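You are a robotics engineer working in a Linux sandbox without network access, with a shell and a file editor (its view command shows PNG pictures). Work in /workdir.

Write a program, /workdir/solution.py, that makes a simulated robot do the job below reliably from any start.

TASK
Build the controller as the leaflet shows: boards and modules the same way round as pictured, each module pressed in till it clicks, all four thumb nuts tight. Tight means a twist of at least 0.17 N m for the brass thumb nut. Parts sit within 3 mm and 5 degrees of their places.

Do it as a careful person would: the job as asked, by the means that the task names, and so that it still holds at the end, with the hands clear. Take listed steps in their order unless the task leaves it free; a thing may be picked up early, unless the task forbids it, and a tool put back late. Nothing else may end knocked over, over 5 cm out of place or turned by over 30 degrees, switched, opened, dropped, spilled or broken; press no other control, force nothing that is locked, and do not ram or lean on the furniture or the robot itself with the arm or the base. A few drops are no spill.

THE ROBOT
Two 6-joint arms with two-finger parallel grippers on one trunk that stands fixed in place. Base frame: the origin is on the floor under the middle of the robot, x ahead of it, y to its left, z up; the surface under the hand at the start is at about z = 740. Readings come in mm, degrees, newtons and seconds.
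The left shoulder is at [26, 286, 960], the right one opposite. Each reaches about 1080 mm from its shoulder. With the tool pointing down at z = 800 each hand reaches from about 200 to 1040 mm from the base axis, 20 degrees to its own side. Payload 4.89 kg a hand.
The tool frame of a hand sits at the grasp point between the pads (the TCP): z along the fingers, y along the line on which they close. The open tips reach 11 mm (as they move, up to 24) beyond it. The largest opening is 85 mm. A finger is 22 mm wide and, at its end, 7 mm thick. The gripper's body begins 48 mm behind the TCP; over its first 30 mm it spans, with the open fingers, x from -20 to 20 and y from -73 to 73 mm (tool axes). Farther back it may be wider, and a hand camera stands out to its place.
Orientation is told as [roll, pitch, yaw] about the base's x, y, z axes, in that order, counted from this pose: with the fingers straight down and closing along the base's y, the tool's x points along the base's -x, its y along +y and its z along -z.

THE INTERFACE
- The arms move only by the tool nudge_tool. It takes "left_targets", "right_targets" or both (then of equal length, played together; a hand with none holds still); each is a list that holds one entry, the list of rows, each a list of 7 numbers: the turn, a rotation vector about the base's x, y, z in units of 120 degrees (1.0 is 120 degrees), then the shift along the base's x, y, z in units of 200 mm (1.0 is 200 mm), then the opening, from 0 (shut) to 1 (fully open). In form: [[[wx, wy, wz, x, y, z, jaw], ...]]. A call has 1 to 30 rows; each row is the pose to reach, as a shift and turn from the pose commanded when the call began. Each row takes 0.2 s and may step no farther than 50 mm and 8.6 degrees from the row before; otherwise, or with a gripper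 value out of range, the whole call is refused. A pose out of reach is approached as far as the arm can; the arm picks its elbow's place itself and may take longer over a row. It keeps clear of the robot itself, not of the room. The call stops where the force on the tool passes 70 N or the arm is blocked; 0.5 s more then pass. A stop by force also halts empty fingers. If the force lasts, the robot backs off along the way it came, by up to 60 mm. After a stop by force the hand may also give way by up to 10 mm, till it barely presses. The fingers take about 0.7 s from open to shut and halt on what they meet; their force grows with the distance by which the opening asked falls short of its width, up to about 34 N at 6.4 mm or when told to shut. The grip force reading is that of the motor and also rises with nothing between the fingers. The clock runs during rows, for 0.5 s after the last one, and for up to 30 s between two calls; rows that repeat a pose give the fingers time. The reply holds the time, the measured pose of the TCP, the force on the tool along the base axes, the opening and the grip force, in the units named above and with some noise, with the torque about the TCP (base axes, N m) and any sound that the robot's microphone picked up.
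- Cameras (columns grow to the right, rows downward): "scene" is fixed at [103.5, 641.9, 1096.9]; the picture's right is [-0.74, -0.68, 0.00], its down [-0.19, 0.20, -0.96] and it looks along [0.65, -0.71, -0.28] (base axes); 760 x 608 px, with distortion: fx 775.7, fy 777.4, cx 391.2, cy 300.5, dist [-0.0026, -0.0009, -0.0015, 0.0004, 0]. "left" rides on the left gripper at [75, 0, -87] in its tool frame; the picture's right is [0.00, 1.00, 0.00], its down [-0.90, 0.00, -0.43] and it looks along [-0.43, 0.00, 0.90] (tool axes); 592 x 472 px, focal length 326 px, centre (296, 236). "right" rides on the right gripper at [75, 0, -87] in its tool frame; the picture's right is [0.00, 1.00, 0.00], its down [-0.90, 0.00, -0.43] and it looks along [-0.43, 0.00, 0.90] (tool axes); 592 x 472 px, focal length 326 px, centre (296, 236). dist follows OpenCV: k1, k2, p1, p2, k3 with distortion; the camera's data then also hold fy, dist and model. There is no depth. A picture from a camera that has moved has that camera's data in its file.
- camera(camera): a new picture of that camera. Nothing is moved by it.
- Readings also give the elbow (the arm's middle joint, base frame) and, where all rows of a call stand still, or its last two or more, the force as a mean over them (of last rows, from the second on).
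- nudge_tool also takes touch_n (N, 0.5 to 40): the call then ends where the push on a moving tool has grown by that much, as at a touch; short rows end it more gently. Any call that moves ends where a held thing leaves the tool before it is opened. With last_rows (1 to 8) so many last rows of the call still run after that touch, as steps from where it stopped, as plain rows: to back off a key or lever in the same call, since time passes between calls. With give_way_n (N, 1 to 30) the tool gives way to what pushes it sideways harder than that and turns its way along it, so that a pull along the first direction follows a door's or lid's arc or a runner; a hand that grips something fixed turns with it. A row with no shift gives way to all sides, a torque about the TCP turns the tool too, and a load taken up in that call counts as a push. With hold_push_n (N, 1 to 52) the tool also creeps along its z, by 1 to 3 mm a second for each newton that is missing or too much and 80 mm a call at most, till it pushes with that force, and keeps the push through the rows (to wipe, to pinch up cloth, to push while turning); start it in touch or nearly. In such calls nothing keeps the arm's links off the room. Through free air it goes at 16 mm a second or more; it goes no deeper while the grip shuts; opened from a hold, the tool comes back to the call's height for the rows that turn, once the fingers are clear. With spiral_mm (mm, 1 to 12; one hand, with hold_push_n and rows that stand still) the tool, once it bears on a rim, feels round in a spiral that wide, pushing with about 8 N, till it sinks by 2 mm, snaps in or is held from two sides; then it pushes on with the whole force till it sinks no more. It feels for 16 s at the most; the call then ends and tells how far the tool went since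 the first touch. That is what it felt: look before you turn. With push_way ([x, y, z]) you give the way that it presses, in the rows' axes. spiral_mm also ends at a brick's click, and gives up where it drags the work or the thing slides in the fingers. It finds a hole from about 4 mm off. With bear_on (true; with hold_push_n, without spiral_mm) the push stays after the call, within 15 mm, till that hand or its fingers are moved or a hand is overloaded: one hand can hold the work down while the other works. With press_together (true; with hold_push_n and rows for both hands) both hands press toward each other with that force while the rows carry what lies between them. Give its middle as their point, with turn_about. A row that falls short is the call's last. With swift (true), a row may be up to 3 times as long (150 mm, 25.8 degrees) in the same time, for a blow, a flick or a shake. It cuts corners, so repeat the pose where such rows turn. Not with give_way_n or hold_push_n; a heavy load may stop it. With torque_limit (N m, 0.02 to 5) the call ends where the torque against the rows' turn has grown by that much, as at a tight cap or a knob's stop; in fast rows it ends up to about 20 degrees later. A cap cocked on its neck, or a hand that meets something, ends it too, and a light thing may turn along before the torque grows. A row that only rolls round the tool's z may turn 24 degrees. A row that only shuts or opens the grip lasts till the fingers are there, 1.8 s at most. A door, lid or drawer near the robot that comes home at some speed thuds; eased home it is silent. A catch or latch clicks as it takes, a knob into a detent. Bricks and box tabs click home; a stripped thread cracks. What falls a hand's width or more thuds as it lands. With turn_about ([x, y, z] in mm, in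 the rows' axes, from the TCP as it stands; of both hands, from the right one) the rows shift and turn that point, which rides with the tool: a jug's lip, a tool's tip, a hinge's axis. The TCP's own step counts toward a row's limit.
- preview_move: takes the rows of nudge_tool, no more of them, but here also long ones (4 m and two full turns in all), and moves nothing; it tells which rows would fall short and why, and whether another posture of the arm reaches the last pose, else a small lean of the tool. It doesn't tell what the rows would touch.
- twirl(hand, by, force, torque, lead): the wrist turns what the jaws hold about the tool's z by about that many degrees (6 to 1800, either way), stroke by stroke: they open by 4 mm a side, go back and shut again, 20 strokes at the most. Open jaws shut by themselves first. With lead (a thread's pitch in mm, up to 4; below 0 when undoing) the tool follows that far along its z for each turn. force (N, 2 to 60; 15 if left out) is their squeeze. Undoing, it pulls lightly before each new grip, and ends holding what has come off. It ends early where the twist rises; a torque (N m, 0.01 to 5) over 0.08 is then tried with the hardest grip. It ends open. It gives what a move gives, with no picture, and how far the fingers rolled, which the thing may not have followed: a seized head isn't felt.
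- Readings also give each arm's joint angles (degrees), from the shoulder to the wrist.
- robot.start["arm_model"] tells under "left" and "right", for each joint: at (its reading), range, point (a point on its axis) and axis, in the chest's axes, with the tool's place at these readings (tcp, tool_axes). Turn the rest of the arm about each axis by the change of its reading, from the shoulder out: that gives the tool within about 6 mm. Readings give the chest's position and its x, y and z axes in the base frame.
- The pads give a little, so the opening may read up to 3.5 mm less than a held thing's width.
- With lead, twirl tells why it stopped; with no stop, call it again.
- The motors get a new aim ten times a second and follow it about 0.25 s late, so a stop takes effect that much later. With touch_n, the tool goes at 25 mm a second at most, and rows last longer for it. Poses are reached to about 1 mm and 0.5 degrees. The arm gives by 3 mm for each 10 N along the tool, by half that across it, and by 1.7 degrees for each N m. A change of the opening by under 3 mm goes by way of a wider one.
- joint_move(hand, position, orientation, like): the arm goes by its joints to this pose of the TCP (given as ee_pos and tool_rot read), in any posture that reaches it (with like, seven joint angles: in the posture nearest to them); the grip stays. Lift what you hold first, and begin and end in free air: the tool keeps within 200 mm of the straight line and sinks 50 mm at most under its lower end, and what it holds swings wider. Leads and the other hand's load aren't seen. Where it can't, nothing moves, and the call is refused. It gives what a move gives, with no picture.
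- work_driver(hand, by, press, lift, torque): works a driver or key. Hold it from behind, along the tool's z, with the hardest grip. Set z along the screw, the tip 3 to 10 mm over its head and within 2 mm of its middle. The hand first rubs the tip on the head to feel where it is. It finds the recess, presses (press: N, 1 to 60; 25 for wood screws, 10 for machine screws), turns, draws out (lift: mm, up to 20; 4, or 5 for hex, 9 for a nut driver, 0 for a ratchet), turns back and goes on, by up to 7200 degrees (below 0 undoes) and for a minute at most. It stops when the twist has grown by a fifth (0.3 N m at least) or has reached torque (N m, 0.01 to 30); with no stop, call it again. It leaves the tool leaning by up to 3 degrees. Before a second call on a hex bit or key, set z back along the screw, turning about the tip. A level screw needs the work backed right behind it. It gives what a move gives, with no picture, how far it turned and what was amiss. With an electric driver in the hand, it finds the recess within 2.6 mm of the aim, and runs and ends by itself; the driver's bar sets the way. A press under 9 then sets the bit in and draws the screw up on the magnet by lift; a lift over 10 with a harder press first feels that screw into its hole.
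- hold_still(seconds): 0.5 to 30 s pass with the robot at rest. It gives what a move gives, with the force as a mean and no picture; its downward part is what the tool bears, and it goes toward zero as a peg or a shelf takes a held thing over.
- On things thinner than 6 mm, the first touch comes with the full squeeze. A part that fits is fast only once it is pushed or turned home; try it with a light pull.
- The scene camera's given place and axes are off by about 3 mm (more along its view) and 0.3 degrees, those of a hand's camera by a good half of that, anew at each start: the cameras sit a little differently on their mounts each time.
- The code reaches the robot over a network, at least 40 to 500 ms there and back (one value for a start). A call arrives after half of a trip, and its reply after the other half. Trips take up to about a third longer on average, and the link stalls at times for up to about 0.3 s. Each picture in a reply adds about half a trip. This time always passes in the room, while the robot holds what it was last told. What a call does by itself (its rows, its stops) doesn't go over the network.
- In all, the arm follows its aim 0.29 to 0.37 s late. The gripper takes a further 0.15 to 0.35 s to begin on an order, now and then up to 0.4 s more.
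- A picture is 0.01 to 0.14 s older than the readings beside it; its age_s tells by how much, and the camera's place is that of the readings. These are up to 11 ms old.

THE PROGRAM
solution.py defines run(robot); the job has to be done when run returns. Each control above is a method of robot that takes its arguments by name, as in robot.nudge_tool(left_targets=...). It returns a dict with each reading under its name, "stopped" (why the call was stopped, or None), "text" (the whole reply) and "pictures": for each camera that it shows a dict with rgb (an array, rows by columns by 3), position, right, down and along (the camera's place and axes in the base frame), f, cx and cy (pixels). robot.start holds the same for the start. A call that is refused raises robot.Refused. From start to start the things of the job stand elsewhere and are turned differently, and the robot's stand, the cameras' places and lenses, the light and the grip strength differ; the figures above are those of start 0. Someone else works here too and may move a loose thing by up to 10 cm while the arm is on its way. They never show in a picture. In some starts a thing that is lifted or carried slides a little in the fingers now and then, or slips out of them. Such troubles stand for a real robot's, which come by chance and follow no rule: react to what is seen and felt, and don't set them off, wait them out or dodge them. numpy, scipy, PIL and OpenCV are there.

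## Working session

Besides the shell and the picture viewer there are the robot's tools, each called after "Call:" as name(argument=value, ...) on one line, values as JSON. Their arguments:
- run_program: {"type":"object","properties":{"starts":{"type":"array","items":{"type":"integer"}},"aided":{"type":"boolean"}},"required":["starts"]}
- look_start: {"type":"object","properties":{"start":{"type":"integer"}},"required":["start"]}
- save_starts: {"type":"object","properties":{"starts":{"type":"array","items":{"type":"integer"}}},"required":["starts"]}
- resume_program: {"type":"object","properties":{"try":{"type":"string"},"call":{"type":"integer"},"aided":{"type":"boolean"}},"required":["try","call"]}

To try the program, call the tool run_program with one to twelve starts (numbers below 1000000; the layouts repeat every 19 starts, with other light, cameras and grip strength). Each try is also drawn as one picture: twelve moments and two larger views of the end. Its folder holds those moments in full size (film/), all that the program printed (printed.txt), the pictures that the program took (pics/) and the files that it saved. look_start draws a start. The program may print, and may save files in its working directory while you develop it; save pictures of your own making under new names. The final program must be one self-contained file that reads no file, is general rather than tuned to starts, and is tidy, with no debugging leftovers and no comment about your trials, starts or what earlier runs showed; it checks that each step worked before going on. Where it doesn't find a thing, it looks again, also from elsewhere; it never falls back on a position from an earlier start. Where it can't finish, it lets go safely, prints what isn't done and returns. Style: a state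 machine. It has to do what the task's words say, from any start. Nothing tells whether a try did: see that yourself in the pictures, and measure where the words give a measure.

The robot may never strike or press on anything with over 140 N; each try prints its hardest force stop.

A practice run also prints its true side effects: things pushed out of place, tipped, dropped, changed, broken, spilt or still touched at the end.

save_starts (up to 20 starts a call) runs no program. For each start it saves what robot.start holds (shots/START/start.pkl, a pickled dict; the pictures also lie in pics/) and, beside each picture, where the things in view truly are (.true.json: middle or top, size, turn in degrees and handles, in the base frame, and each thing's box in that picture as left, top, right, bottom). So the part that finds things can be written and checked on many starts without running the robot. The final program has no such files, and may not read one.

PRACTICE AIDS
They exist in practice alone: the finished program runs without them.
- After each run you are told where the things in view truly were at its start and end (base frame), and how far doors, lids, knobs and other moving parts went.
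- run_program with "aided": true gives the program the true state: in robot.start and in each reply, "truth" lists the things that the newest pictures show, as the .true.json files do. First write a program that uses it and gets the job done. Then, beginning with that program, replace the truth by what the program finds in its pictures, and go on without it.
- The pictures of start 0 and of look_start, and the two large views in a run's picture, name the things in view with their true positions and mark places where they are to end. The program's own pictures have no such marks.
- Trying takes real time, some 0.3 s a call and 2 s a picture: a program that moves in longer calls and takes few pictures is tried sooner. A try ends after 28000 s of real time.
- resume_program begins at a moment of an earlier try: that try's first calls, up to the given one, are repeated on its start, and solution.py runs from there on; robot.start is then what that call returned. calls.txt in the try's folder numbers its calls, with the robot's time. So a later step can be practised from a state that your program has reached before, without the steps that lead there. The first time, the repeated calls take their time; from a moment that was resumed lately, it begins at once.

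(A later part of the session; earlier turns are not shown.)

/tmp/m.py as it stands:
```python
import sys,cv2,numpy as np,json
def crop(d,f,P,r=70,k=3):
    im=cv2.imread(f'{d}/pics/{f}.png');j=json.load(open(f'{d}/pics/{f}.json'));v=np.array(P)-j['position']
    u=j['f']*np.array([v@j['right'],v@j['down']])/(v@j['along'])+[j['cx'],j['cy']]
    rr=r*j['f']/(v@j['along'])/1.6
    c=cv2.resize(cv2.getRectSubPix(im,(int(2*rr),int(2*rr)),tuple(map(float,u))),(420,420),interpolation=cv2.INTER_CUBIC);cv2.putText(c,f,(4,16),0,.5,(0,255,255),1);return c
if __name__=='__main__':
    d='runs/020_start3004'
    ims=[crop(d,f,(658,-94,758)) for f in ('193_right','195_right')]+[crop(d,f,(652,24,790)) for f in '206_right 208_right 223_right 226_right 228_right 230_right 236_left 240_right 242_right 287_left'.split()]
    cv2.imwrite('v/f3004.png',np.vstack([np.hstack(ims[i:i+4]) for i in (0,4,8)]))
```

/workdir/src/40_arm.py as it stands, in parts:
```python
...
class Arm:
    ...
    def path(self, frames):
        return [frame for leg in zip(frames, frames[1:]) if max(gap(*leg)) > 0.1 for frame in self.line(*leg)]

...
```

```bash
cd /workdir; export OMP_NUM_THREADS=1; for r in runs/025_start304*; do echo $r $(awk '{d=$2-p; p=$2; if($4=="twirl") printf "%.0f ", d}' $r/calls.txt); done; for r in runs/02[012]_start*; do echo $r $(awk '{d=$2-p; p=$2; if($4=="twirl") printf "%.0f ", d}' $r/calls.txt); done
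```

```text
runs/025_start3040 67 72 66 75 63 65 76 73 66 72
runs/025_start3041 67 62 66 61 65 61 66 63
runs/025_start3042 64 60 65 60 64 60 64 59
runs/025_start3043 65 60 65 60 65 61 65 60
runs/025_start3044 64 60 65 61 65 60 67 62
runs/025_start3045 64 60 66 61 64 61
runs/025_start3046 65 60 64 60 66 61 65 61
runs/025_start3047 65 74 69 12 66 78 13 65 65 60 13 65 65 65 64 65 66 66 64 65 64 65 64 66 71 66 64 67 66 65 64 66 64 60 72 66 66 66 56
runs/025_start3048 67 62 65 61 65 72 67 62
runs/025_start3049 65 61 66 61 65 61 65 61
runs/020_start3000 65 60 64 59 65 60 63 60
runs/020_start3001 65 64 48 64 63 30 65 73 74 63 62 64
runs/020_start3002 64 60 64 60 66 59 66 60
runs/020_start3003 65 60 63 59 63 60 62 59
runs/020_start3004 65 61 64 61 65 60 64 60
runs/020_start3005 66 62 67 62 66 61 66 63
runs/020_start3006 64 60 64 60 66 60 64 60
runs/020_start3007 65 61 65 60 64 61 64 62
runs/020_start3008 67 64 65 75 66 65 73 13 68 77 71
runs/020_start3009 65 59 64 60 65 59 65 59
runs/020_start3010 65 60 64 61 65 61 65 61
runs/020_start3011 66 62 67 62 66 62 66 62
runs/021_start3012 64 59 64 58 64 59 63 59
runs/021_start3013 64 60 66 60 65 60 65 61
runs/021_start3014 66 60 65 61 66 61 66 61
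runs/021_start3015 64 64 14 64 63 65 64 73 30 64 63 69 62 31
runs/021_start3016 67 62 64 59 65 60 66 60
runs/021_start3017 65 60 65 61 65 62 65 61
runs/021_start3018 66 62 66 62 66 62 65 61
runs/021_start3019 66 61 65 62 64 61 65 61
runs/021_start3020 65 62 66 62 66 62 66 62
runs/021_start3021 65 70 65 59 65 62 63 60
runs/021_start3022 68 63 67 62 68 67 16 68 67 13
runs/021_start3023 66 61 65 62 66 61 66 61
runs/022_start3024 66 74 69 12 64 74 36 64 74 37 66 75
runs/022_start3025 64 60 64 59 64 61 64 60
runs/022_start3026 64 82 64 75 74 69 38 66 78 64 59 66 62
runs/022_start3027
runs/022_start3028 64 61 64 60 66 60 65 61
runs/022_start3029 66 61 67 60 65 61 65 61
runs/022_start3030 65 62 65 60 65 61 65 60
```

```bash
cd /workdir; cat > /tmp/m3.py <<'E'
import sys; sys.path.insert(0,'/tmp')
from m import *
d='runs/025_start3047'
ims=[crop(d,f,(729,106,811),r=50) for f in '675_right 677_right 697_right 709_left 711_left 713_left 715_left 758_left 902_left 904_left 927_left 931_left'.split()]
cv2.imwrite('v/f3047.png',np.vstack([np.hstack(ims[i:i+4]) for i in (0,4,8)]))
E
python /tmp/m3.py
```

```text
(no output)
```

View /workdir/v/f3047.png

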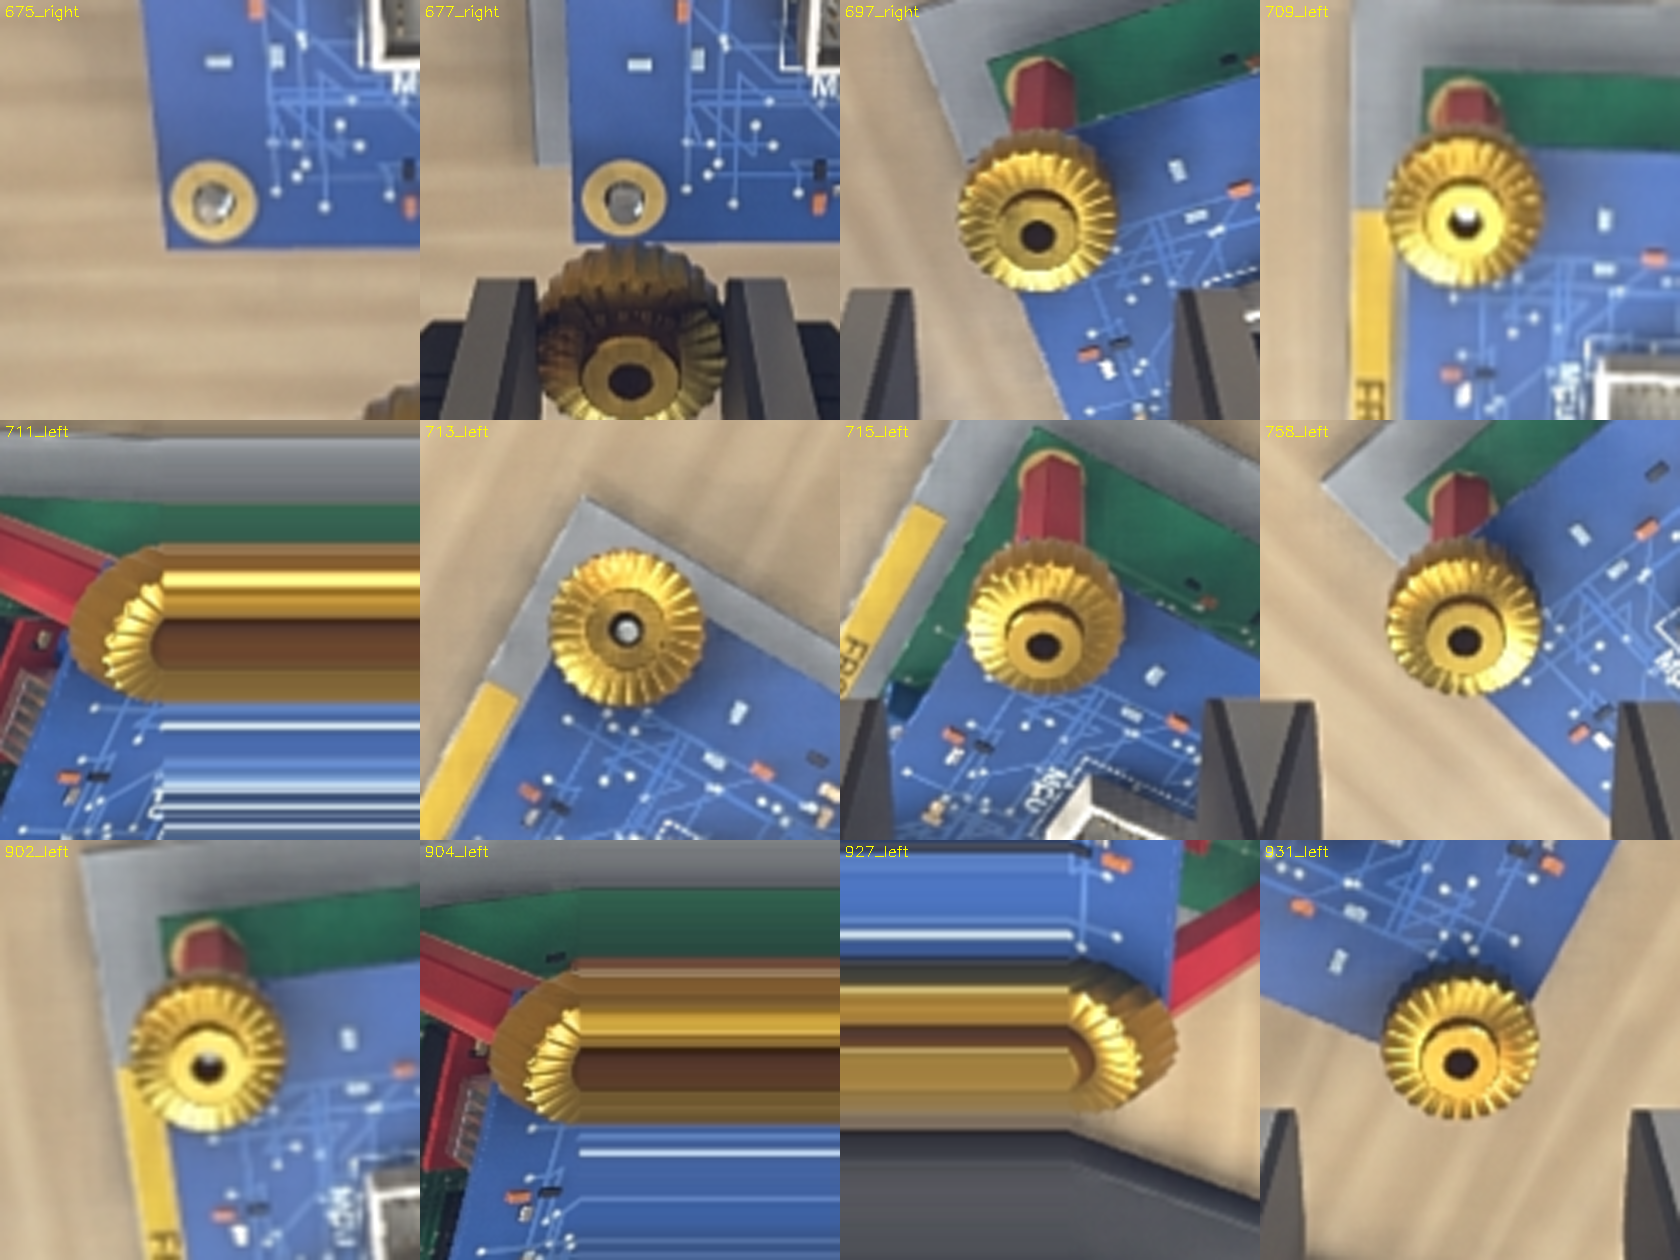

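```bash
cd /workdir; cat > /tmp/m3.py <<'E'
import sys; sys.path.insert(0,'/tmp')
from m import *
d='runs/025_start3047'
ims=[crop(d,f,P,r=35) for f,P in [('566_right',(723,-38,814)),('553_right',(722,-38,840)),('541_right',(826,-215,752)),('539_right',(826,-215,752)),
('594_right',(685,-92,752)),('596_right',(685,-92,752)),('606_right',(685,-92,752)),('626_right',(685,-92,752)),
('647_right',(540,-35,747)),('649_right',(540,-35,747)),('659_right',(540,-35,747)),('665_right',(540,-35,747))]]
cv2.imwrite('v/f3047.png',np.vstack([np.hstack(ims[i:i+4]) for i in (0,4,8)]))
E
python /tmp/m3.py; OMP_NUM_THREADS=1 python -m dev.fin 025_start3047 440 483 | cut -c1-400
```

```text
440:1.4 441:1.4 442:1.4 443T:66.4 444:5.6 445:1.4 446:1.5 447:1.5 448:1.4 449T:77.7 450:4.4 451:1.4 452:1.5 453:1.4 454:1.4 455T:12.9 456:1.5 457:3.7 
#458 CAM 511_right.png tool [ 851.8 -174.5  822.1]
 459:2.8 
#460 CAM 513_right.png tool [ 884.  -261.9  815.4]
 461:2.3 462:1.4 463:1.4 464:1.4 465:2.4 466:1.6 467:1.5 468:3.8 
#469 CAM 522_right.png tool [732.8   5.8 919.9]
 470:2.2 
#471 CAM 524_right.png tool [723.3 -37.3 871.1]
 472:1.8 473:1.4 474:1.4 475:1.5 476:1.4 477:2.2 478:1.2 479:1.5 480:5.1 
#481 CAM 535_right.png tool [725.4 -40.  944.9]
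 482:2.7 
#483 CAM 537_right.png tool [ 749.  -168.1  849.5]
```

View /workdir/v/f3047.png

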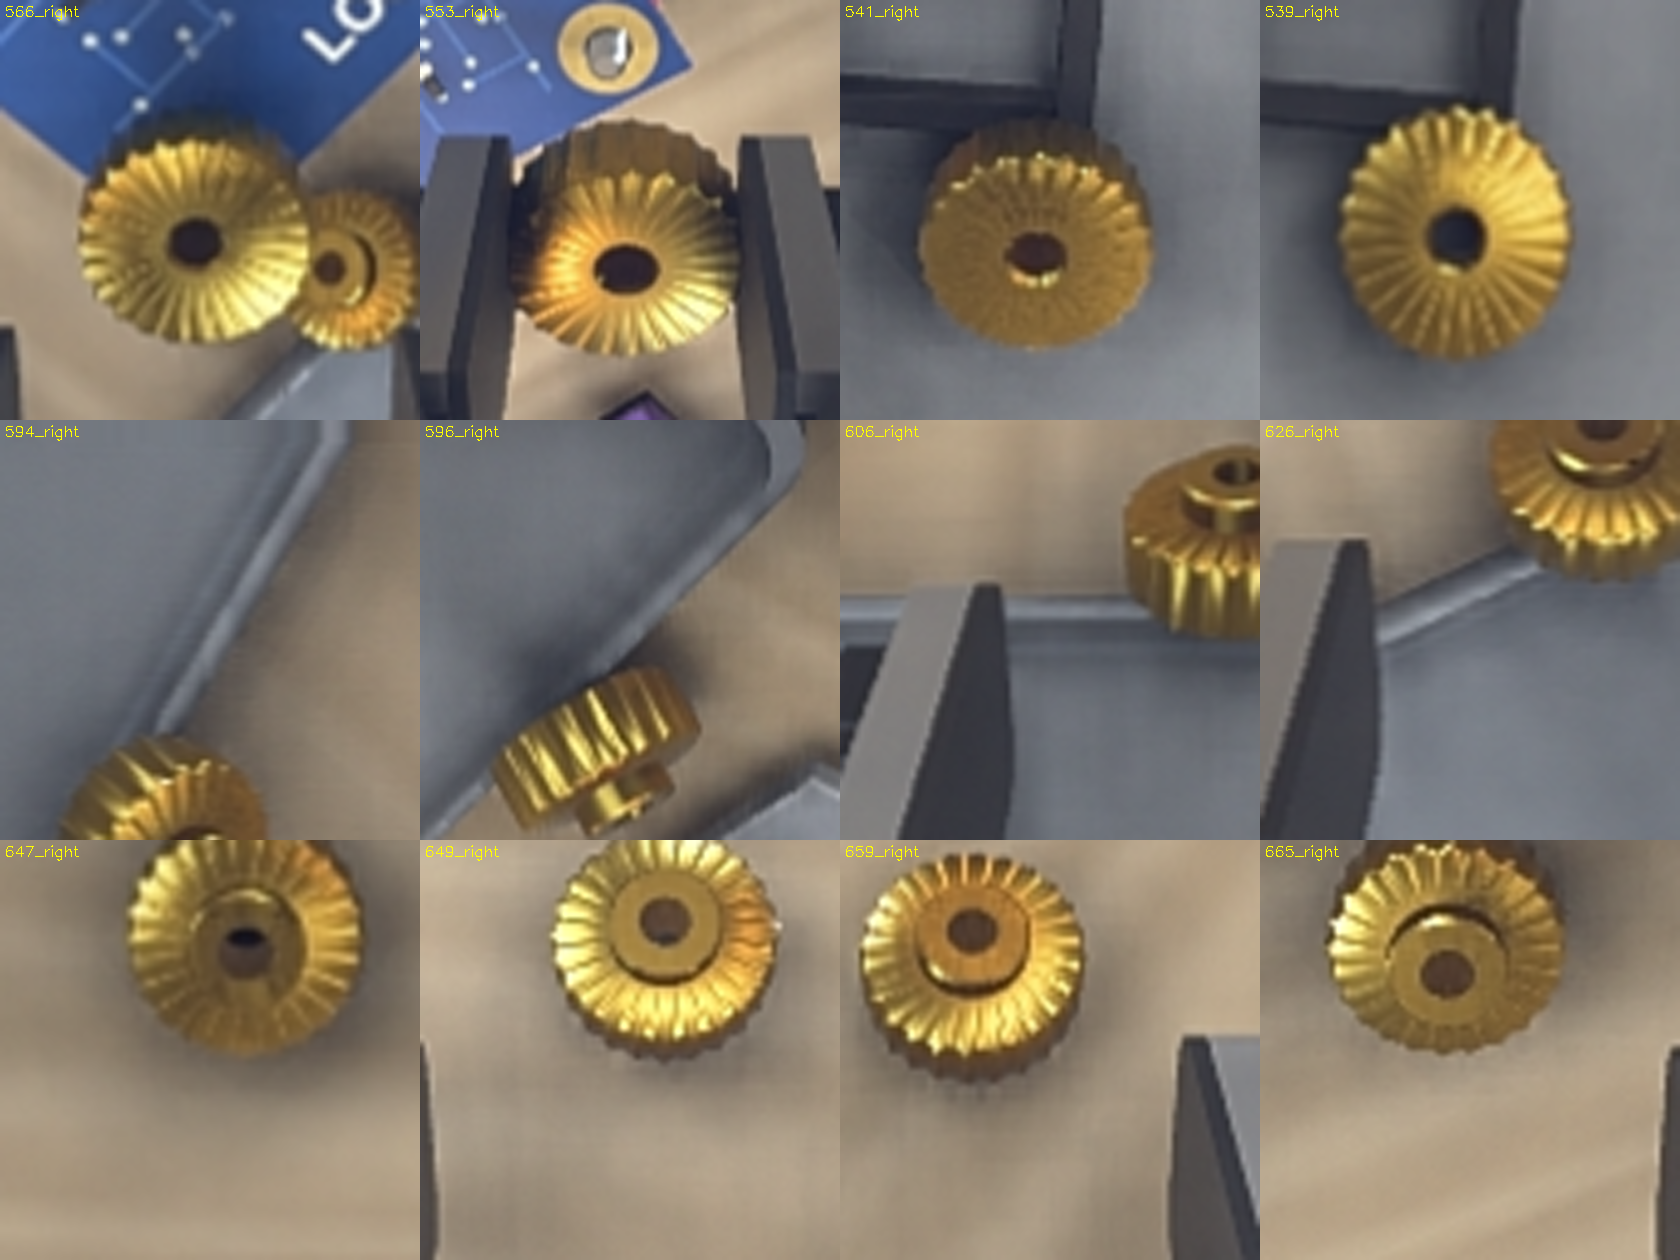

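```bash
cd /workdir; cat src/30_vision.py
```

```text
# ---------------------------------------------------------------------------
# Seeing. Things are found by their paints and measured by their edges.
# ---------------------------------------------------------------------------

# The hue of each vivid paint, how far it may stray, and its least saturation.
VIVID = {'red': (-4, 19, 0.09), 'blue': (-143, 19, 0.085), 'green': (145, 38, 0.06), 'purple': (-95, 24, 0.05),
         'yellow': (47, 14, 0.135), 'orange': (30, 24, 0.11), 'gold': (50, 22, 0.085)}
WOOD_TINT = np.array([1.1, 1.04, 0.86])
# How much a matching pixel counts: the dull paints are found all over the room.
PAINT_WEIGHTS = np.array([{'black': 0.6, 'metal': 0.35, 'grey': 0.35, 'silver': 1.5, 'orange': 2}.get(paint, 1)
                          for paint in PAINTS])
WIDE_SEARCH = (10, 8, 6, 5, 4, 3, 2, 1.5, 1.5)
NARROW_SEARCH = (5, 4, 3, 2, 1.5, 1.5)
FINE_SEARCH = (3, 2, 1.5, 1.5)
# How far a fit may plausibly move a thing: along x, y, z (mm) and about them (degrees).
LEVEL = (10, 10, 5, 0.001, 0.001, 15)
LOOSE = (10, 10, 6, 8, 8, 15)
STANDING = (10, 10, 0.001, 0.001, 0.001, 15)
PART_IN_HAND = (0.001, 1, 3, 0.001, 1, 0.001)
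BOARD_IN_HAND = (1, 1, 1, 0.1, 1, 0.1)
MOUNT_SLACK = (1.5, 1.5, 2.5, 0.15, 0.15, 0.15)
# The quality of a match from which on no better one is looked for.
SURE = 0.55


def ramp(value, low, high):
    return np.clip((value - low) / (high - low), 0, 1)


def paint_likeness(rgb):
    """For each pixel and paint, from 0 to 1. The colours are relative to the light around."""
    red, green, blue = cv2.split(rgb)
    light = (red + green + blue) / 3
    saturation, hue = cv2.cartToPolar(red - (green + blue) / 2, 0.866 * (green - blue), angleInDegrees=True)
    saturation /= 3 * light + 0.25
    like = {paint: ramp(np.abs(wrap(hue - middle)), 1.25 * stray, 0.75 * stray)
            * ramp(saturation, 0.75 * least, 1.25 * least) for paint, (middle, stray, least) in VIVID.items()}
    warmth = saturation * np.cos(np.radians(hue - 45))
    like['black'] = np.maximum(ramp(light, 0.82, 0.55) * ramp(saturation, 0.11, 0.06), ramp(light, 0.48, 0.38))
    like['metal'] = ramp(light, 0.5, 0.75) * ramp(saturation, 0.08, 0.05) * ramp(warmth, 0.05, 0.025)
    like['grey'] = ramp(light, 0.55, 0.75) * ramp(saturation, 0.09, 0.06) * ramp(warmth, 0.005, -0.012)
    ground = cv2.morphologyEx(light, cv2.MORPH_OPEN, np.ones((7, 7)))
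    like['solder'] = cv2.dilate(ramp(light - ground, 0.07, 0.18) * ramp(ground, 0.85, 0.65), np.ones((3, 3)))
    like['silver'] = (ramp(light - cv2.erode(light, np.ones((19, 19))), 0.3, 0.5) * ramp(light, 0.7, 0.9)
                      * ramp(saturation, 0.06, 0.035))
    like['wood'] = ramp(warmth, 0.015, 0.03) * ramp(saturation, 0.14, 0.11) * ramp(saturation - warmth, 0.02, 0.01)
    return np.dstack([like[paint] for paint in PAINTS]).astype(np.float16)


class Thing:
    """Something in the room, where it was seen last."""

    def __init__(self, kind, where, shape=None):
        self.kind, self.pose, self.shape = kind, where, shape or SHAPES[kind]
        self.match = None

    @property
    def middle(self):
        return apply(self.pose, self.shape.middle)

    @property
    def bottom(self):
        return apply(self.pose, self.shape.corners)[:, 2].min()

    @property
    def nearest_rest(self):
        return max(self.shape.rests, key=self.pose[2, :3].dot)

    def hides(self, eye, points):
        return self.shape.cast(apply(inverse(self.pose), eye), (points - eye) @ self.pose[:3, :3])[0] < 0.985


class View:
    """A picture from a hand's camera, evened out for colour cast and light."""

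    def __init__(self, picture, hand, mount_error):
        self.hand, self.mount_error = hand, mount_error
        axes = np.column_stack([picture['right'], picture['down'], picture['along']])
        self.given = pose(picture['position'], Rotation.from_matrix(axes).as_matrix())
        self.focal, self.centre = picture['f'], np.array([picture['cx'], picture['cy']]) - 0.5
        self.size = np.array(picture['rgb'].shape[1::-1])
        self.free = ~self.silhouette([(hand, prism) for prism in hand.shape.prisms], 3)
        self.rgb = self.evened(cv2.GaussianBlur(np.asarray(picture['rgb'], np.float32), (0, 0), 0.6))
        self.paints = paint_likeness(self.rgb)

    def evened(self, rgb):
        """The hand is taken for neutral black and the warm part of the room for wood."""
        small, free = rgb[4::8, 4::8], self.free[4::8, 4::8]
        dark, room = np.percentile(small[~free], 30, axis=0), small[free]
        warmth = (room[:, 0] - room[:, 2]) / (room.sum(1) + 30)
        wood = room[(warmth > 0.02) & (warmth < 0.13) & (room[:, 1] > room[:, 2]) & (room.max(1) < 250)]
        gain = np.ones(3)
        if len(wood) > 0.1 * len(room):
            wood = np.median(wood[wood.sum(1) >= np.median(wood.sum(1))], axis=0)
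            gain = (wood.mean() * WOOD_TINT - dark.mean()) / (wood - dark).clip(10)
        light = np.where(free, small.mean(2), np.median(room)).astype(np.uint8)
        light = cv2.GaussianBlur(cv2.medianBlur(light, 19).astype(np.float32), (0, 0), 3).clip(20)
        return (((rgb - dark) * gain + dark.mean()) / cv2.resize(light, self.size)[..., None]).astype(np.float32)

    @property
    def camera(self):
        return self.given @ self.mount_error

    def project(self, points):
        local = apply(inverse(self.camera), points)
        return self.focal * local[..., :2] / local[..., 2:].clip(5) + self.centre

    def rays(self, pixels):
        return np.c_[(np.atleast_2d(pixels) - self.centre) / self.focal,
                     np.ones(len(np.atleast_2d(pixels)))] @ self.camera[:3, :3].T

    def on_level(self, pixels, z):
        eye, rays = self.camera[:3, 3], self.rays(pixels)
        return eye + rays * (z - eye[2]) / rays[:, 2:].clip(None, -0.05)

    def silhouette(self, prisms, margin):
        """The pixels that (thing, prism) pairs cover."""
        mask = np.zeros(self.size[::-1], np.uint8)
        for thing, prism in prisms:
            outline = self.project(apply(thing.pose, prism.corners)).round().astype(np.int32)
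            cv2.fillConvexPoly(mask, cv2.convexHull(outline), 1)
        return cv2.dilate(mask, np.ones((2 * margin + 1,) * 2)) > 0

    def shows(self, points, others=()):
        """Which points are in the picture, and behind neither the hand nor the other things."""
        pixels, eye = self.project(points), self.camera[:3, 3]
        shown = ((pixels > 4) & (pixels < self.size - 5)).all(1)
        ways = unit(points - eye)
        for other in (self.hand, *others):
            middle = other.middle - eye
            behind = shown & (middle @ middle - (ways @ middle) ** 2 < other.shape.radius ** 2)
            if behind.any():
                shown[behind] = ~other.hides(eye, points[behind])
        return shown

    def render(self, thing, stride):
        """The pixels on a grid that the thing covers, with their paints and their places in the room."""
        outline = self.project(apply(thing.pose, thing.shape.corners)).clip(-100, self.size + 100) // stride
        axes = [np.arange(low, high + 2, dtype=int) * stride for low, high in zip(outline.min(0), outline.max(0))]
        pixels = np.stack(np.meshgrid(*axes), -1).reshape(-1, 2)
        eye, rays = self.camera[:3, 3], self.rays(pixels)
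        depth, face = thing.shape.cast(apply(inverse(thing.pose), eye), rays @ thing.pose[:3, :3])
        met = face >= 0
        return pixels[met], thing.shape.paints[face[met]], eye + rays[met] * depth[met, None]

    def scale(self, point):
        """Pixels for each mm at that point."""
        return self.focal / max(apply(inverse(self.camera), point)[2], 60)

    def edges(self, thing, reach, others):
        """The thing's edge points, their normals in the picture, how far off the seen edge is, and how clear."""
        index, paints = thing.shape.edges(apply(inverse(thing.pose), self.camera[:3, 3]))
        points = apply(thing.pose, thing.shape.points[index])
        shown = self.shows(points, others)
        points, paints = points[shown], paints[shown]
        if not len(points):
            return points, np.zeros((0, 2)), np.zeros(0), np.zeros(0)
        pixels = self.project(points)
        ways = unit(self.project(points + 0.1 * thing.shape.ways[index[shown]] @ thing.pose[:3, :3].T) - pixels)
        normals = ways[:, ::-1] * [-1, 1]
        steps = np.arange(-reach - 2, reach + 2.1, 0.5)
        line = (pixels[:, None] + steps[:, None] * normals[:, None]).clip(0, self.size - 1)
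        colours = cv2.remap(self.rgb, line.astype(np.float32), None, cv2.INTER_CUBIC)
        slope = np.linalg.norm(colours[:, 2:] - colours[:, :-2], axis=2)
        before, slope, after, steps = slope[:, 2:-4], slope[:, 3:-3], slope[:, 4:-2], steps[4:-4]
        columns, rows = line.round().astype(int).transpose(2, 0, 1)
        change = np.zeros_like(slope)
        for paint, sign in ((paints[:, :1], 1), (paints[:, 1:], -1)):
            like = self.paints[rows, columns, paint] * (paint >= 0)
            change += sign * (like[:, :-8] - like[:, 8:]) / (paints >= 0).sum(1, keepdims=True).clip(1)
        clear = (slope >= before) * (slope > after) * ramp(slope, 0.02, 0.14) * (0.3 + 0.7 * change).clip(0.02)
        best = np.arange(len(points)), (clear * slope ** 0.3 * np.exp(-(steps / reach) ** 2)).argmax(1)
        bend = (before - 2 * slope + after)[best].clip(None, -1e-6)
        return points, normals, steps[best[1]] + ((before - after)[best] / bend).clip(-1, 1) / 4, clear[best]


def fit(thing, views, slack, others=(), search=NARROW_SEARCH, pivot=None, calibrate=False):
    """Move the thing till its edges lie on those in the views. To calibrate, move their camera too.

    The slack counts along and about the axes of the pivot, a pose; by default that is the thing's middle.
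    """
    pivot = pose(thing.middle) if pivot is None else pivot
    undo, axes = inverse(thing.pose), np.eye(12)
    axes[:6, :6] = np.kron(np.eye(2), pivot[:3, :3])
    stiffness = axes @ np.diag(1 / np.r_[slack, MOUNT_SLACK] ** 2) @ axes.T
    for reach in search:
        moved, matrix, error = thing.pose @ undo, stiffness.copy(), views[0].mount_error
        centre = apply(moved, pivot[:3, 3])
        pull = -stiffness @ np.r_[centre - pivot[:3, 3], turn_vector(moved[:3, :3]),
                                  error[:3, 3] * calibrate, turn_vector(error[:3, :3]) * calibrate]
        for view in views:
            points, normals, offsets, clear = view.edges(thing, reach, others)
            local = apply(inverse(view.camera), points)
            across = view.focal / local[:, 2:] * np.c_[normals, -(normals * local[:, :2]).sum(1) / local[:, 2]]
            outward = across @ view.camera[:3, :3].T
            rates = np.c_[outward, np.radians(np.cross(points - centre, outward)),
                          np.c_[across, np.radians(np.cross(local, across))] * -float(calibrate)]
            weights = clear / (1 + (offsets / (0.35 * reach)) ** 2)
            matrix += rates.T @ (rates * weights[:, None])
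            pull += rates.T @ (weights * offsets)
        step = np.linalg.solve(matrix, pull)
        thing.pose = shifted(turned_about(thing.pose, centre, turn(step[3:6], 1)), step[:3])
        error[:] = error @ pose(step[6:9], turn(step[9:], 1))


class Match:
    """How well views bear out a thing's pose: by its paints and by its edges, each from 0 to 1."""

    def __init__(self, thing, views, others=()):
        areas, agreed = np.zeros((2, len(PAINTS)))
        found, self.looks = [0.0], 0.0
        for view in views:
            scale = view.scale(thing.middle)
            stride = int(scale * thing.shape.size.max() / 70) + 1
            pixels, paints, points = view.render(thing, stride)
            shown = view.shows(points, others)
            if shown.sum() < 20:
                continue
            like = view.paints[pixels[shown, 1], pixels[shown, 0], paints[shown]]
            areas += np.bincount(paints[shown], None, len(PAINTS)) * (stride / scale) ** 2
            agreed += np.bincount(paints[shown], like, len(PAINTS)) * (stride / scale) ** 2
            _, _, offsets, clear = view.edges(thing, 2, others)
            found += list(ramp(clear, 0.05, 0.25) * ramp(np.abs(offsets), 1.8, 0.6))
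            self.looks += shown.mean()
        shares = np.sqrt(areas) * PAINT_WEIGHTS
        self.paints = np.exp(shares @ np.log((agreed / areas.clip(1e-6)).clip(0.15)) / max(shares.sum(), 1e-6))
        self.edges = np.mean(found)
        self.quality = self.paints * self.edges * min(1.0, 0.7 + 0.2 * self.looks)
        if agreed[PAINTS.index('black')] > 0.97 * agreed.sum():
            self.quality *= 0.55
        self.score = self.edges * PAINT_WEIGHTS @ (agreed - 0.4 * areas) / max(self.looks, 0.5)
        # Sunlight can bleach most of the leaflet's print.
        key, least = PAINTS.index(KEY_PAINTS[thing.kind]), 0.2 if thing.kind == 'leaflet' else 0.45
        self.good = self.quality > 0.27 and self.looks > 0.3 and agreed[key] >= least * areas[key]
        self.confirms = self.good or self.edges > 0.65


def patches(view, paint, known, large):
    """The patches of a paint that no known thing accounts for: (cut off, -area, their pixels, view)."""
    mask = ((view.paints[..., PAINTS.index(paint)] > 0.5) & view.free & ~accounted(view, paint, known)).astype(np.uint8)
    if paint in ('black', 'grey'):
        mask = cv2.morphologyEx(mask, cv2.MORPH_OPEN, np.ones((5, 5)))
    count, labels, stats, _ = cv2.connectedComponentsWithStats(cv2.dilate(mask, np.ones((5, 5))))
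    inner = cv2.erode(view.free.astype(np.uint8), np.ones((5, 5)), borderValue=0)
    result = []
    for label in range(1, count):
        left, top, width, height, _ = stats[label]
        window = np.s_[top:top + height, left:left + width]
        pixels = np.argwhere((labels[window] == label) & (mask[window] > 0))[:, ::-1] + [left, top]
        if len(pixels) > (120 if large else 35):
            result.append((not inner[pixels[:, 1], pixels[:, 0]].all(), -len(pixels), pixels, view))
    return result


def accounted(view, paint, known):
    """The pixels where the known things explain that paint. Parts may lie on the large ones."""
    alike = (paint, 'gold') if paint == 'yellow' else (paint,)
    return view.silhouette([(thing, prism) for thing in known for index, prism in enumerate(thing.shape.prisms)
                            if not thing.shape.large or thing.kind == 'leaflet' or prism.paint in alike
                            or index and paint not in VIVID], 4)


def floor_under(point, known, table):
    """The height of what a part at that point would lie on."""
    floors = [table]
    for thing in known:
        plate = thing.shape.prisms[0]
        place = apply(inverse(thing.pose), point)[:2]
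        if thing.shape.large and thing.kind != 'leaflet' and (np.abs(place) < plate.outline.max(0)).all():
            floors.append(apply(thing.pose, [*place, plate.high])[2])
    return max(floors)


def resting_ways(kind, toppled):
    """The orientations in which a kind may lie about."""
    if kind == 'leaflet':
        return [turn(Z, yaw) @ turn(X, LEAFLET_SLOPE) for yaw in range(-150, -29, 5)]
    leans = [np.eye(3)]
    if toppled:
        leans = [turn_onto(up, Z) for up in SHAPES[kind].rests if up[2] < 0.9]
        leans = {'spacer': [turn(X, 90)], 'nut': [turn(X, angle) for angle in (25, 90, 180)]}.get(kind, leans)
    step = 10 if SHAPES[kind].size.max() > 40 else 20
    return [turn(Z, yaw) @ lean for lean in leans
            for yaw in range(0, REPEATS.get(kind, 360) if abs(lean[2, 2]) > 0.99 else 360, step)]


def guesses(kind, toppled, view, patch, floor):
    """Placings of a kind on that floor that would show the patch, as (score, thing)."""
    shape, centre, result = SHAPES[kind], patch.mean(0), []
    anchor = next(prism for prism in shape.prisms if prism.paint == KEY_PAINTS[kind]).corners.mean(0)
    span = view.scale(view.on_level(centre, floor)[0]) * shape.size.max()
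    stride = int(span / 50) + 1
    play = int(0.3 * span / stride)
    border = play + 100 // stride + 3
    weights = PAINT_WEIGHTS * np.where((np.array(PAINTS) == KEY_PAINTS[kind]) & (kind in ('base', 'leaflet')), 4, 1)
    evidence = {paint: np.pad((view.paints[::stride, ::stride, paint] - 0.4) * view.free[::stride, ::stride]
                              * weights[paint], border).astype(np.float32) for paint in set(shape.paints[:-1])}
    for axes in resting_ways(kind, toppled):
        level = floor + ((anchor - shape.corners) @ axes[2]).max()
        thing = Thing(kind, pose(view.on_level(centre, level)[0] - axes @ anchor, axes))
        pixels, paints, _ = view.render(thing, stride)
        if len(pixels) < 10:
            continue
        cells = pixels // stride + border
        low, high = cells.min(0), cells.max(0) + 1
        stencil = np.full((high - low)[::-1], -1)
        stencil[cells[:, 1] - low[1], cells[:, 0] - low[0]] = paints
        window = np.s_[low[1] - play:high[1] + play, low[0] - play:high[0] + play]
        _, score, _, place = cv2.minMaxLoc(sum(
            cv2.matchTemplate(evidence[paint][window], np.float32(stencil == paint), cv2.TM_CCORR)
            for paint in np.unique(paints)))
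        thing.pose[:3, 3] = view.on_level(centre + (np.array(place) - play) * stride, level)[0] - axes @ anchor
        if score > (0 if shape.large else 0.1 * weights[paints].sum()):
            result.append((score * stride ** 2, thing))
    return result


def likeliest(scored):
    """For each kind and way of resting, the few best guesses that differ from each other."""
    scored, chosen = sorted(scored, key=lambda entry: -entry[0]), []
    for score, thing in scored:
        rivals = [other for other in chosen
                  if other.kind == thing.kind and np.allclose(other.pose[2, :3], thing.pose[2, :3])]
        if (score > 0.55 * scored[0][0] and len(rivals) < (3 if tilt(thing.pose) < 1 or thing.shape.large else 2)
                and all(gap(thing.pose, other.pose)[1] > 45 for other in rivals)):
            chosen.append(thing)
    return chosen


def try_out(thing, view, views, known, floor):
    """Fit a guess to the view that it came from and to the two best others, and match it with them."""
    slack, large = LEVEL if thing.kind in FIXTURES else LOOSE, thing.shape.large
    probes = apply(thing.pose, thing.shape.points[::5])
    near = [other for other in views if other is not view and other.shows(probes).mean() > 0.25]
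    near = [view] + sorted(near, key=lambda other: -other.scale(thing.middle))[:2]
    fit(thing, [view], slack, search=(16, 12, 10, 8) if large else ())
    fit(thing, near, slack, search=WIDE_SEARCH if large else NARROW_SEARCH)
    if not large and thing.bottom < floor - 2:
        sight = view.camera[:3, 3] - thing.middle
        thing.pose = shifted(thing.pose, sight * (floor - 2 - thing.bottom) / sight[2])
    thing.match = Match(thing, near, known)


def tipped(thing):
    """The ways in which a fallen part may lean on something instead of lying flat."""
    return [Thing(thing.kind, turned_about(thing.pose, thing.middle, turn(axis, angle)))
            for axis in thing.pose[:3, :3].T if abs(axis[2]) < 0.7 for angle in (-35, 35)]


def identify(kinds, view, patch, views, known, floor):
    """The thing that shows that patch, if it is of one of the kinds: upright, or else toppled or leaning."""
    best = None
    for toppled in (False, True):
        tried = likeliest([guess for kind in kinds for guess in guesses(kind, toppled, view, patch, floor)])
        for thing in tried:
            try_out(thing, view, views, known, floor)
            if thing.match.good and (best is None or thing.match.score > best.match.score * (1 + 0.2 * toppled)):
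                best = thing
        if SHAPES[kinds[0]].large or best and best.match.quality > SURE + 0.15 * toppled:
            return best
    for thing in tipped(max(tried, key=lambda thing: thing.match.score)) if best and tried else ():
        for _ in range(2):
            try_out(thing, view, views, known, floor)
        if thing.match.good and thing.match.quality > SURE and thing.match.score > 1.2 * best.match.score:
            best = thing
    return best


def find(wanted, views, known, table, on_table):
    """What the views show besides the known things. Wanted: how many of each kind, all of one key paint."""
    kinds, found, tried = list(wanted), [], []
    paint, large = KEY_PAINTS[kinds[0]], SHAPES[kinds[0]].large
    seen = [entry for view in views for entry in patches(view, paint, known, large)]
    for _, area, patch, view in sorted(seen, key=lambda entry: entry[:2]):
        sure = [thing for thing in found if thing.match.quality > SURE]
        if all(sum(thing.kind == kind for thing in sure) >= wanted[kind] for kind in kinds):
            break
        patch = patch[~accounted(view, paint, sure)[patch[:, 1], patch[:, 0]]]
        if len(patch) < max(35, -0.25 * area):
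            continue
        floor = table + 2
        for height in () if large else (20, LOGIC_DECK + 10):
            under = floor_under(view.on_level(patch.mean(0), table + height)[0], known, table)
            floor = under if under > table + height - 25 else floor
        place = view.on_level(patch.mean(0), floor + 15)[0]
        shadow = paint == 'black' and not 250 < len(patch) / view.scale(place) ** 2 < 5000
        if on_table(place) and not shadow and sum(np.linalg.norm(other - place) < 20 for other in tried) < 2:
            tried.append(place)
            found += filter(None, [identify(kinds, view, patch, views, known + sure, floor)])
    kept = []
    for thing in sorted(found, key=lambda thing: -thing.match.quality):
        spare = sum(other.kind == thing.kind for other in kept) >= wanted[thing.kind]
        if (all(np.linalg.norm(other.middle - thing.middle) > 14 for other in kept)
                and not (spare and (large or thing.match.quality < SURE))):
            kept.append(thing)
    return kept


def steady(thing, views, others, table):
    """Measure a loose part finely: lay it flat on its floor if it nearly is, and read a fuse's print."""
    slack, large = LOOSE, thing.shape.large
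    if thing.kind in REPEATS and 45 < tilt(thing.pose) < 135:
        thing.pose = thing.pose @ pose(axes=turn(Z, np.degrees(np.arctan2(thing.pose[2, 1], thing.pose[2, 0]))))
    up = thing.pose[:3, :3] @ thing.nearest_rest
    if up[2] > np.cos(np.radians(1.5 if large else 6)):
        thing.pose, slack = turned_about(thing.pose, thing.middle, turn_onto(up, Z)), LEVEL
        fit(thing, views, slack, others, FINE_SEARCH)
        afloat = thing.bottom - floor_under(thing.middle, others, table)
        if afloat < (2 if large else 3.5):
            thing.pose, slack = shifted(thing.pose, -afloat * Z), STANDING
    fit(thing, views, slack, others, FINE_SEARCH)
    if thing.kind == 'fuse':
        spots = apply(thing.pose, np.c_[np.r_[FUSE_INK, -FUSE_INK], np.full(2 * len(FUSE_INK), thing.shape.size[2])])
        inked, blank = sum(cv2.remap(view.rgb, np.float32([view.project(spots)]), None, cv2.INTER_CUBIC)
                           .reshape(2, -1).sum(1) * view.shows(spots, others).all() for view in views)
        if inked > blank:
            thing.pose = thing.pose @ pose(axes=turn(Z, 180))
```

```bash
cd /workdir; cat dev/fv.py; cat src/10_geometry.py; cat build.sh; cat dev/ed.py; ls dev; ls runs | wc -l; du -sh runs; df -h . | tail -1
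```

```text
"""views of final-build runs (no rec.pkl)"""
from dev.rp import *
from dev.fin import looks
def fview(f,err=None,op=85):
    p=json.load(open(f[:-3]+'json'));p['rgb']=cv2.imread(f)[...,::-1].copy()
    R=Rotation.from_matrix(np.c_[p['right'],p['down'],p['along']]@CAMERA_AXES.T).as_matrix();tool=pose(p['position']-R@CAMERA_PLACE,R)
    v=View(p,hand_in_view(tool,op),np.eye(4) if err is None else err['right' in f]);v.raw=p['rgb'];v.tool=tool;return v
def fsurvey(name,arms):
    L,P=looks(name);B=Bench(arms);V=[]
    for k in (0,4,8):
        V+=[fview(P[n]) for n in sorted(P)[k:k+4]];B.search(V,FIXTURES)
        if B.all('base') and B.all('leaflet'): break
    B.map_table(V);return B,V
"""Builds the arm controller as its leaflet shows.

The hand cameras find the parts by their paints and measure them by their edges. A state machine
(Builder, at the end of the file) works through the leaflet's steps:

    survey, calibrate, sweep          find the base, the walls and the parts
    approach, grasp, carry            fetch the next part and hold it over its seat
    press_in | slide_on | start_nut   fit a module, a board or spacer, or a nut
    set_down                          put a part on the table, to grasp it anew or to clear the way
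    release, check                    let go, and see that the part sits at its place
    press_home | tighten, tick_off    get the click or the torque, and go on to the next step
    recover, look_nearby              after a setback, free the hand and find the part again
    finish                            let go of what is held and take the hands away
"""

import contextlib
import functools
import itertools

import cv2
import numpy as np
from scipy.spatial import ConvexHull
from scipy.spatial.transform import Rotation

# ---------------------------------------------------------------------------
# Geometry. Lengths are in mm, angles in degrees, poses are 4 x 4 matrices.
# ---------------------------------------------------------------------------

X, Y, Z = np.eye(3)


def unit(v):
    return v / np.maximum(np.linalg.norm(v, axis=-1, keepdims=True), 1e-9)


def wrap(angle, period=360.0):
    return (angle + period / 2) % period - period / 2


def turn(axis, degrees):
    return Rotation.from_rotvec(np.radians(degrees) * np.asarray(axis, float)).as_matrix()


def turn_vector(matrix):
    return np.degrees(Rotation.from_matrix(matrix).as_rotvec())


def turn_onto(a, b):
    """The shortest turn that takes direction a to direction b."""
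    axis = np.cross(a, b)
    angle = np.degrees(np.arctan2(np.linalg.norm(axis), a @ b))
    return turn(unit(axis) if np.linalg.norm(axis) > 1e-9 else X, angle)


def pose(position=(0, 0, 0), axes=np.eye(3)):
    result = np.eye(4)
    result[:3, :3], result[:3, 3] = axes, position
    return result


def inverse(frame):
    return np.linalg.inv(frame)


def apply(frame, points):
    return np.asarray(points, float) @ frame[:3, :3].T + frame[:3, 3]


def shifted(frame, shift):
    return pose(frame[:3, 3] + shift, frame[:3, :3])


def at_height(frame, z):
    return shifted(frame, Z * (z - frame[2, 3]))


def turned_about(frame, point, rotation):
    return pose(point + rotation @ (frame[:3, 3] - point), rotation @ frame[:3, :3])


def heading(frame):
    return np.degrees(np.arctan2(frame[1, 0], frame[0, 0]))


def tilt(frame):
    return np.degrees(np.arccos(np.clip(frame[2, 2], -1, 1)))


def gap(a, b):
    """The distance and the angle between two poses."""
    return (np.linalg.norm(a[:3, 3] - b[:3, 3]),
            np.linalg.norm(turn_vector(a[:3, :3] @ b[:3, :3].T)))


class Prism:
    """A convex outline drawn up along z, of one paint."""

    def __init__(self, paint, outline, low, high):
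        self.paint, self.outline, self.low, self.high = paint, np.array(outline, float), low, high
        self.corners = np.array([[*xy, z] for z in (low, high) for xy in self.outline])

    def top_points(self, spacing):
        """Points spread over the top of a box."""
        if len(self.outline) != 4:
            return np.zeros((0, 3))
        lines = [np.arange(low, high, spacing) for low, high in zip(self.outline.min(0), self.outline.max(0))]
        return np.stack(np.meshgrid(*lines, self.high), -1).reshape(-1, 3)


def box(paint, width, depth, low, high, x=0.0, y=0.0):
    corners = np.array([[-1, -1], [1, -1], [1, 1], [-1, 1]]) * [width / 2, depth / 2]
    return Prism(paint, corners + [x, y], low, high)


def rod(paint, diameter, low, high, x=0.0, y=0.0, sides=16):
    angles = (np.arange(sides) + 0.5) * 2 * np.pi / sides
    return Prism(paint, np.c_[np.cos(angles), np.sin(angles)] * diameter / 2 + [x, y], low, high)


class Shape:
    """A rigid body made of prisms. It can be hit by rays and tells which edges an eye sees."""

    def __init__(self, *prisms, spacing=1.5, margin=0.0):
        self.prisms = prisms
        self.corners = np.vstack([prism.corners for prism in prisms])
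        self.middle = (self.corners.min(0) + self.corners.max(0)) / 2
        self.size = np.ptp(self.corners, axis=0)
        self.radius = np.linalg.norm(self.size) / 2
        self.large = self.radius > 50
        normals, offsets, paints, samples, self.faces_of_prisms = [], [], [], [], []
        for prism in prisms:
            sides, face = len(prism.outline), len(normals)
            foot, top = prism.corners[:sides], prism.corners[sides:]
            walls = unit(np.cross(np.roll(foot, -1, 0) - foot, Z))
            self.faces_of_prisms.append(face + np.arange(sides + 2))
            normals += [*walls, -Z, Z]
            offsets += [*(walls * foot).sum(1), -prism.low, prism.high]
            paints += [PAINTS.index(prism.paint)] * (sides + 2)
            for i in range(sides):
                j = (i + 1) % sides
                edges = [(top[i], top[j], sides + 1, False)]
                if prism.high - prism.low > 0.5:
                    edges += [(foot[i], foot[j], sides, False), (foot[j], top[j], j, sides > 6)]
                for a, b, other, smooth in edges:
                    count = max(1, int(np.linalg.norm(b - a) / spacing))
                    samples += [(a + (b - a) * (k + 0.5) / count, unit(b - a),
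                                 (face + i, face + other), smooth) for k in range(count)]
        self.normals, self.offsets = np.array(normals), np.array(offsets)
        self.paints = np.array(paints + [-1])
        self.points, self.ways, self.faces, self.smooth = map(np.array, zip(*samples))
        cloud = np.vstack([self.points, *[prism.top_points(2 * spacing) for prism in prisms]])
        cloud += margin * np.sign(cloud - self.middle)
        self.cloud = cloud[np.unique(cloud // 2.5, axis=0, return_index=True)[1]]

    def rests(self):
        """The directions that point up when the body rests on a floor, the steadiest first."""
        planes = ConvexHull(self.corners).equations
        centre = np.average([prism.corners.mean(0) for prism in self.prisms], 0,
                            [np.ptp(prism.corners, axis=0).prod() for prism in self.prisms])
        heights, ups = -planes @ np.r_[centre, 1], []
        for index in np.argsort(heights):
            up = -planes[index, :3]
            stands = (planes @ np.r_[centre - heights[index] * up, 1]).max() < 0.05
            if stands and all(up @ other < np.cos(np.radians(8)) for other in ups):
                ups.append(up)
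        return np.array(ups)

    def cast(self, eye, rays):
        """For each ray, the multiple of it at which the body is met, and the face (-1: none)."""
        heights = self.offsets - self.normals @ eye + 1e-9
        nearness = (self.normals / heights[:, None]).astype(np.float32) @ rays.T.astype(np.float32)
        nearest, face = np.zeros(len(rays), np.float32), np.full(len(rays), -1)
        for faces in self.faces_of_prisms:
            front, back = faces[heights[faces] < 0], faces[heights[faces] > 0]
            entry = nearness[front].min(0, initial=1e6)
            met = np.flatnonzero(entry > np.maximum(nearness[back].max(0), nearest))
            if len(met) and len(front):
                nearest[met], face[met] = entry[met], front[nearness[front[None], met[:, None]].argmin(1)]
        return 1 / nearest.clip(1e-9).astype(float), face

    def edges(self, eye):
        """Indices of the edge points seen from the eye, and the paints on their two sides."""
        facing = (self.normals @ eye > self.offsets)[self.faces]
        index = np.flatnonzero(np.where(self.smooth, facing[:, 0] != facing[:, 1], facing.any(1)))
        rays = self.points[index] - eye
        length = np.linalg.norm(rays, axis=1, keepdims=True)
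        aside = unit(np.cross(rays, self.ways[index])) * length * 0.004
        depth, face = (v.reshape(3, -1) for v in self.cast(eye, np.vstack([rays, rays - aside, rays + aside])))
        paints = self.paints[face[1:]].T
        flat = (self.normals[face[1]] * self.normals[face[2]]).sum(1) > 0.9
        seen = ((1 - depth[0]) * length[:, 0] < 0.3) & ~(flat & (paints[:, 0] == paints[:, 1]))
        return index[seen], paints[seen]


#!/bin/bash
# build.sh [final] | [STOP]
cd /workdir; cat src/*.py > solution.py
if [ "$1" != final ]; then cat dev/tail.py >> solution.py; [ -n "$1" ] && echo "_STOP=$1" >> solution.py; fi
python -c "import ast;ast.parse(open('solution.py').read())" && wc -l solution.py
import glob
def sub(f,a,b,n=1):
    f=glob.glob(f'/workdir/src/{f}*')[0] if f[0].isdigit() else f
    s=open(f).read(); assert s.count(a)==1 or (n==0 and a in s),(f,s.count(a),a); open(f,'w').write(s.replace(a,b))
def between(f,a,b,new):
    """replace from the start of a up to (not including) b"""
    f=glob.glob(f'/workdir/src/{f}*')[0] if f[0].isdigit() else f
    s=open(f).read(); assert s.count(a)==1,(f,s.count(a),a); i=s.index(a); j=s.index(b,i+1) if b else len(s); open(f,'w').write(s[:i]+new+s[j:])
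ba.py
ba2.py
benches.pkl
benches.py
cal2.py
calls.py
collect1.py
colours.py
data.py
ed.py
fin.py
final_v1.py
final_v2.py
final_v3.py
final_v4.py
fitted.pkl
fv.py
geo.py
holds.py
inhand.py
known1.pkl
known10.pkl
known12.pkl
known13.pkl
known14.pkl
known15.pkl
known16.pkl
known17.pkl
known18.pkl
known2.pkl
known3.pkl
known4.pkl
known5.pkl
known6.pkl
known7.pkl
known8.pkl
label.py
pix.pkl
rp.py
sets.py
shapefit.py
slides.py
sum.py
tail.py
tfind.py
tplan.py
tproc.py
tr.sh
treg.py
vis.py
xlib.py
129
6.5G	runs
/dev/vda        252G  8.2G   73G  11% /
```

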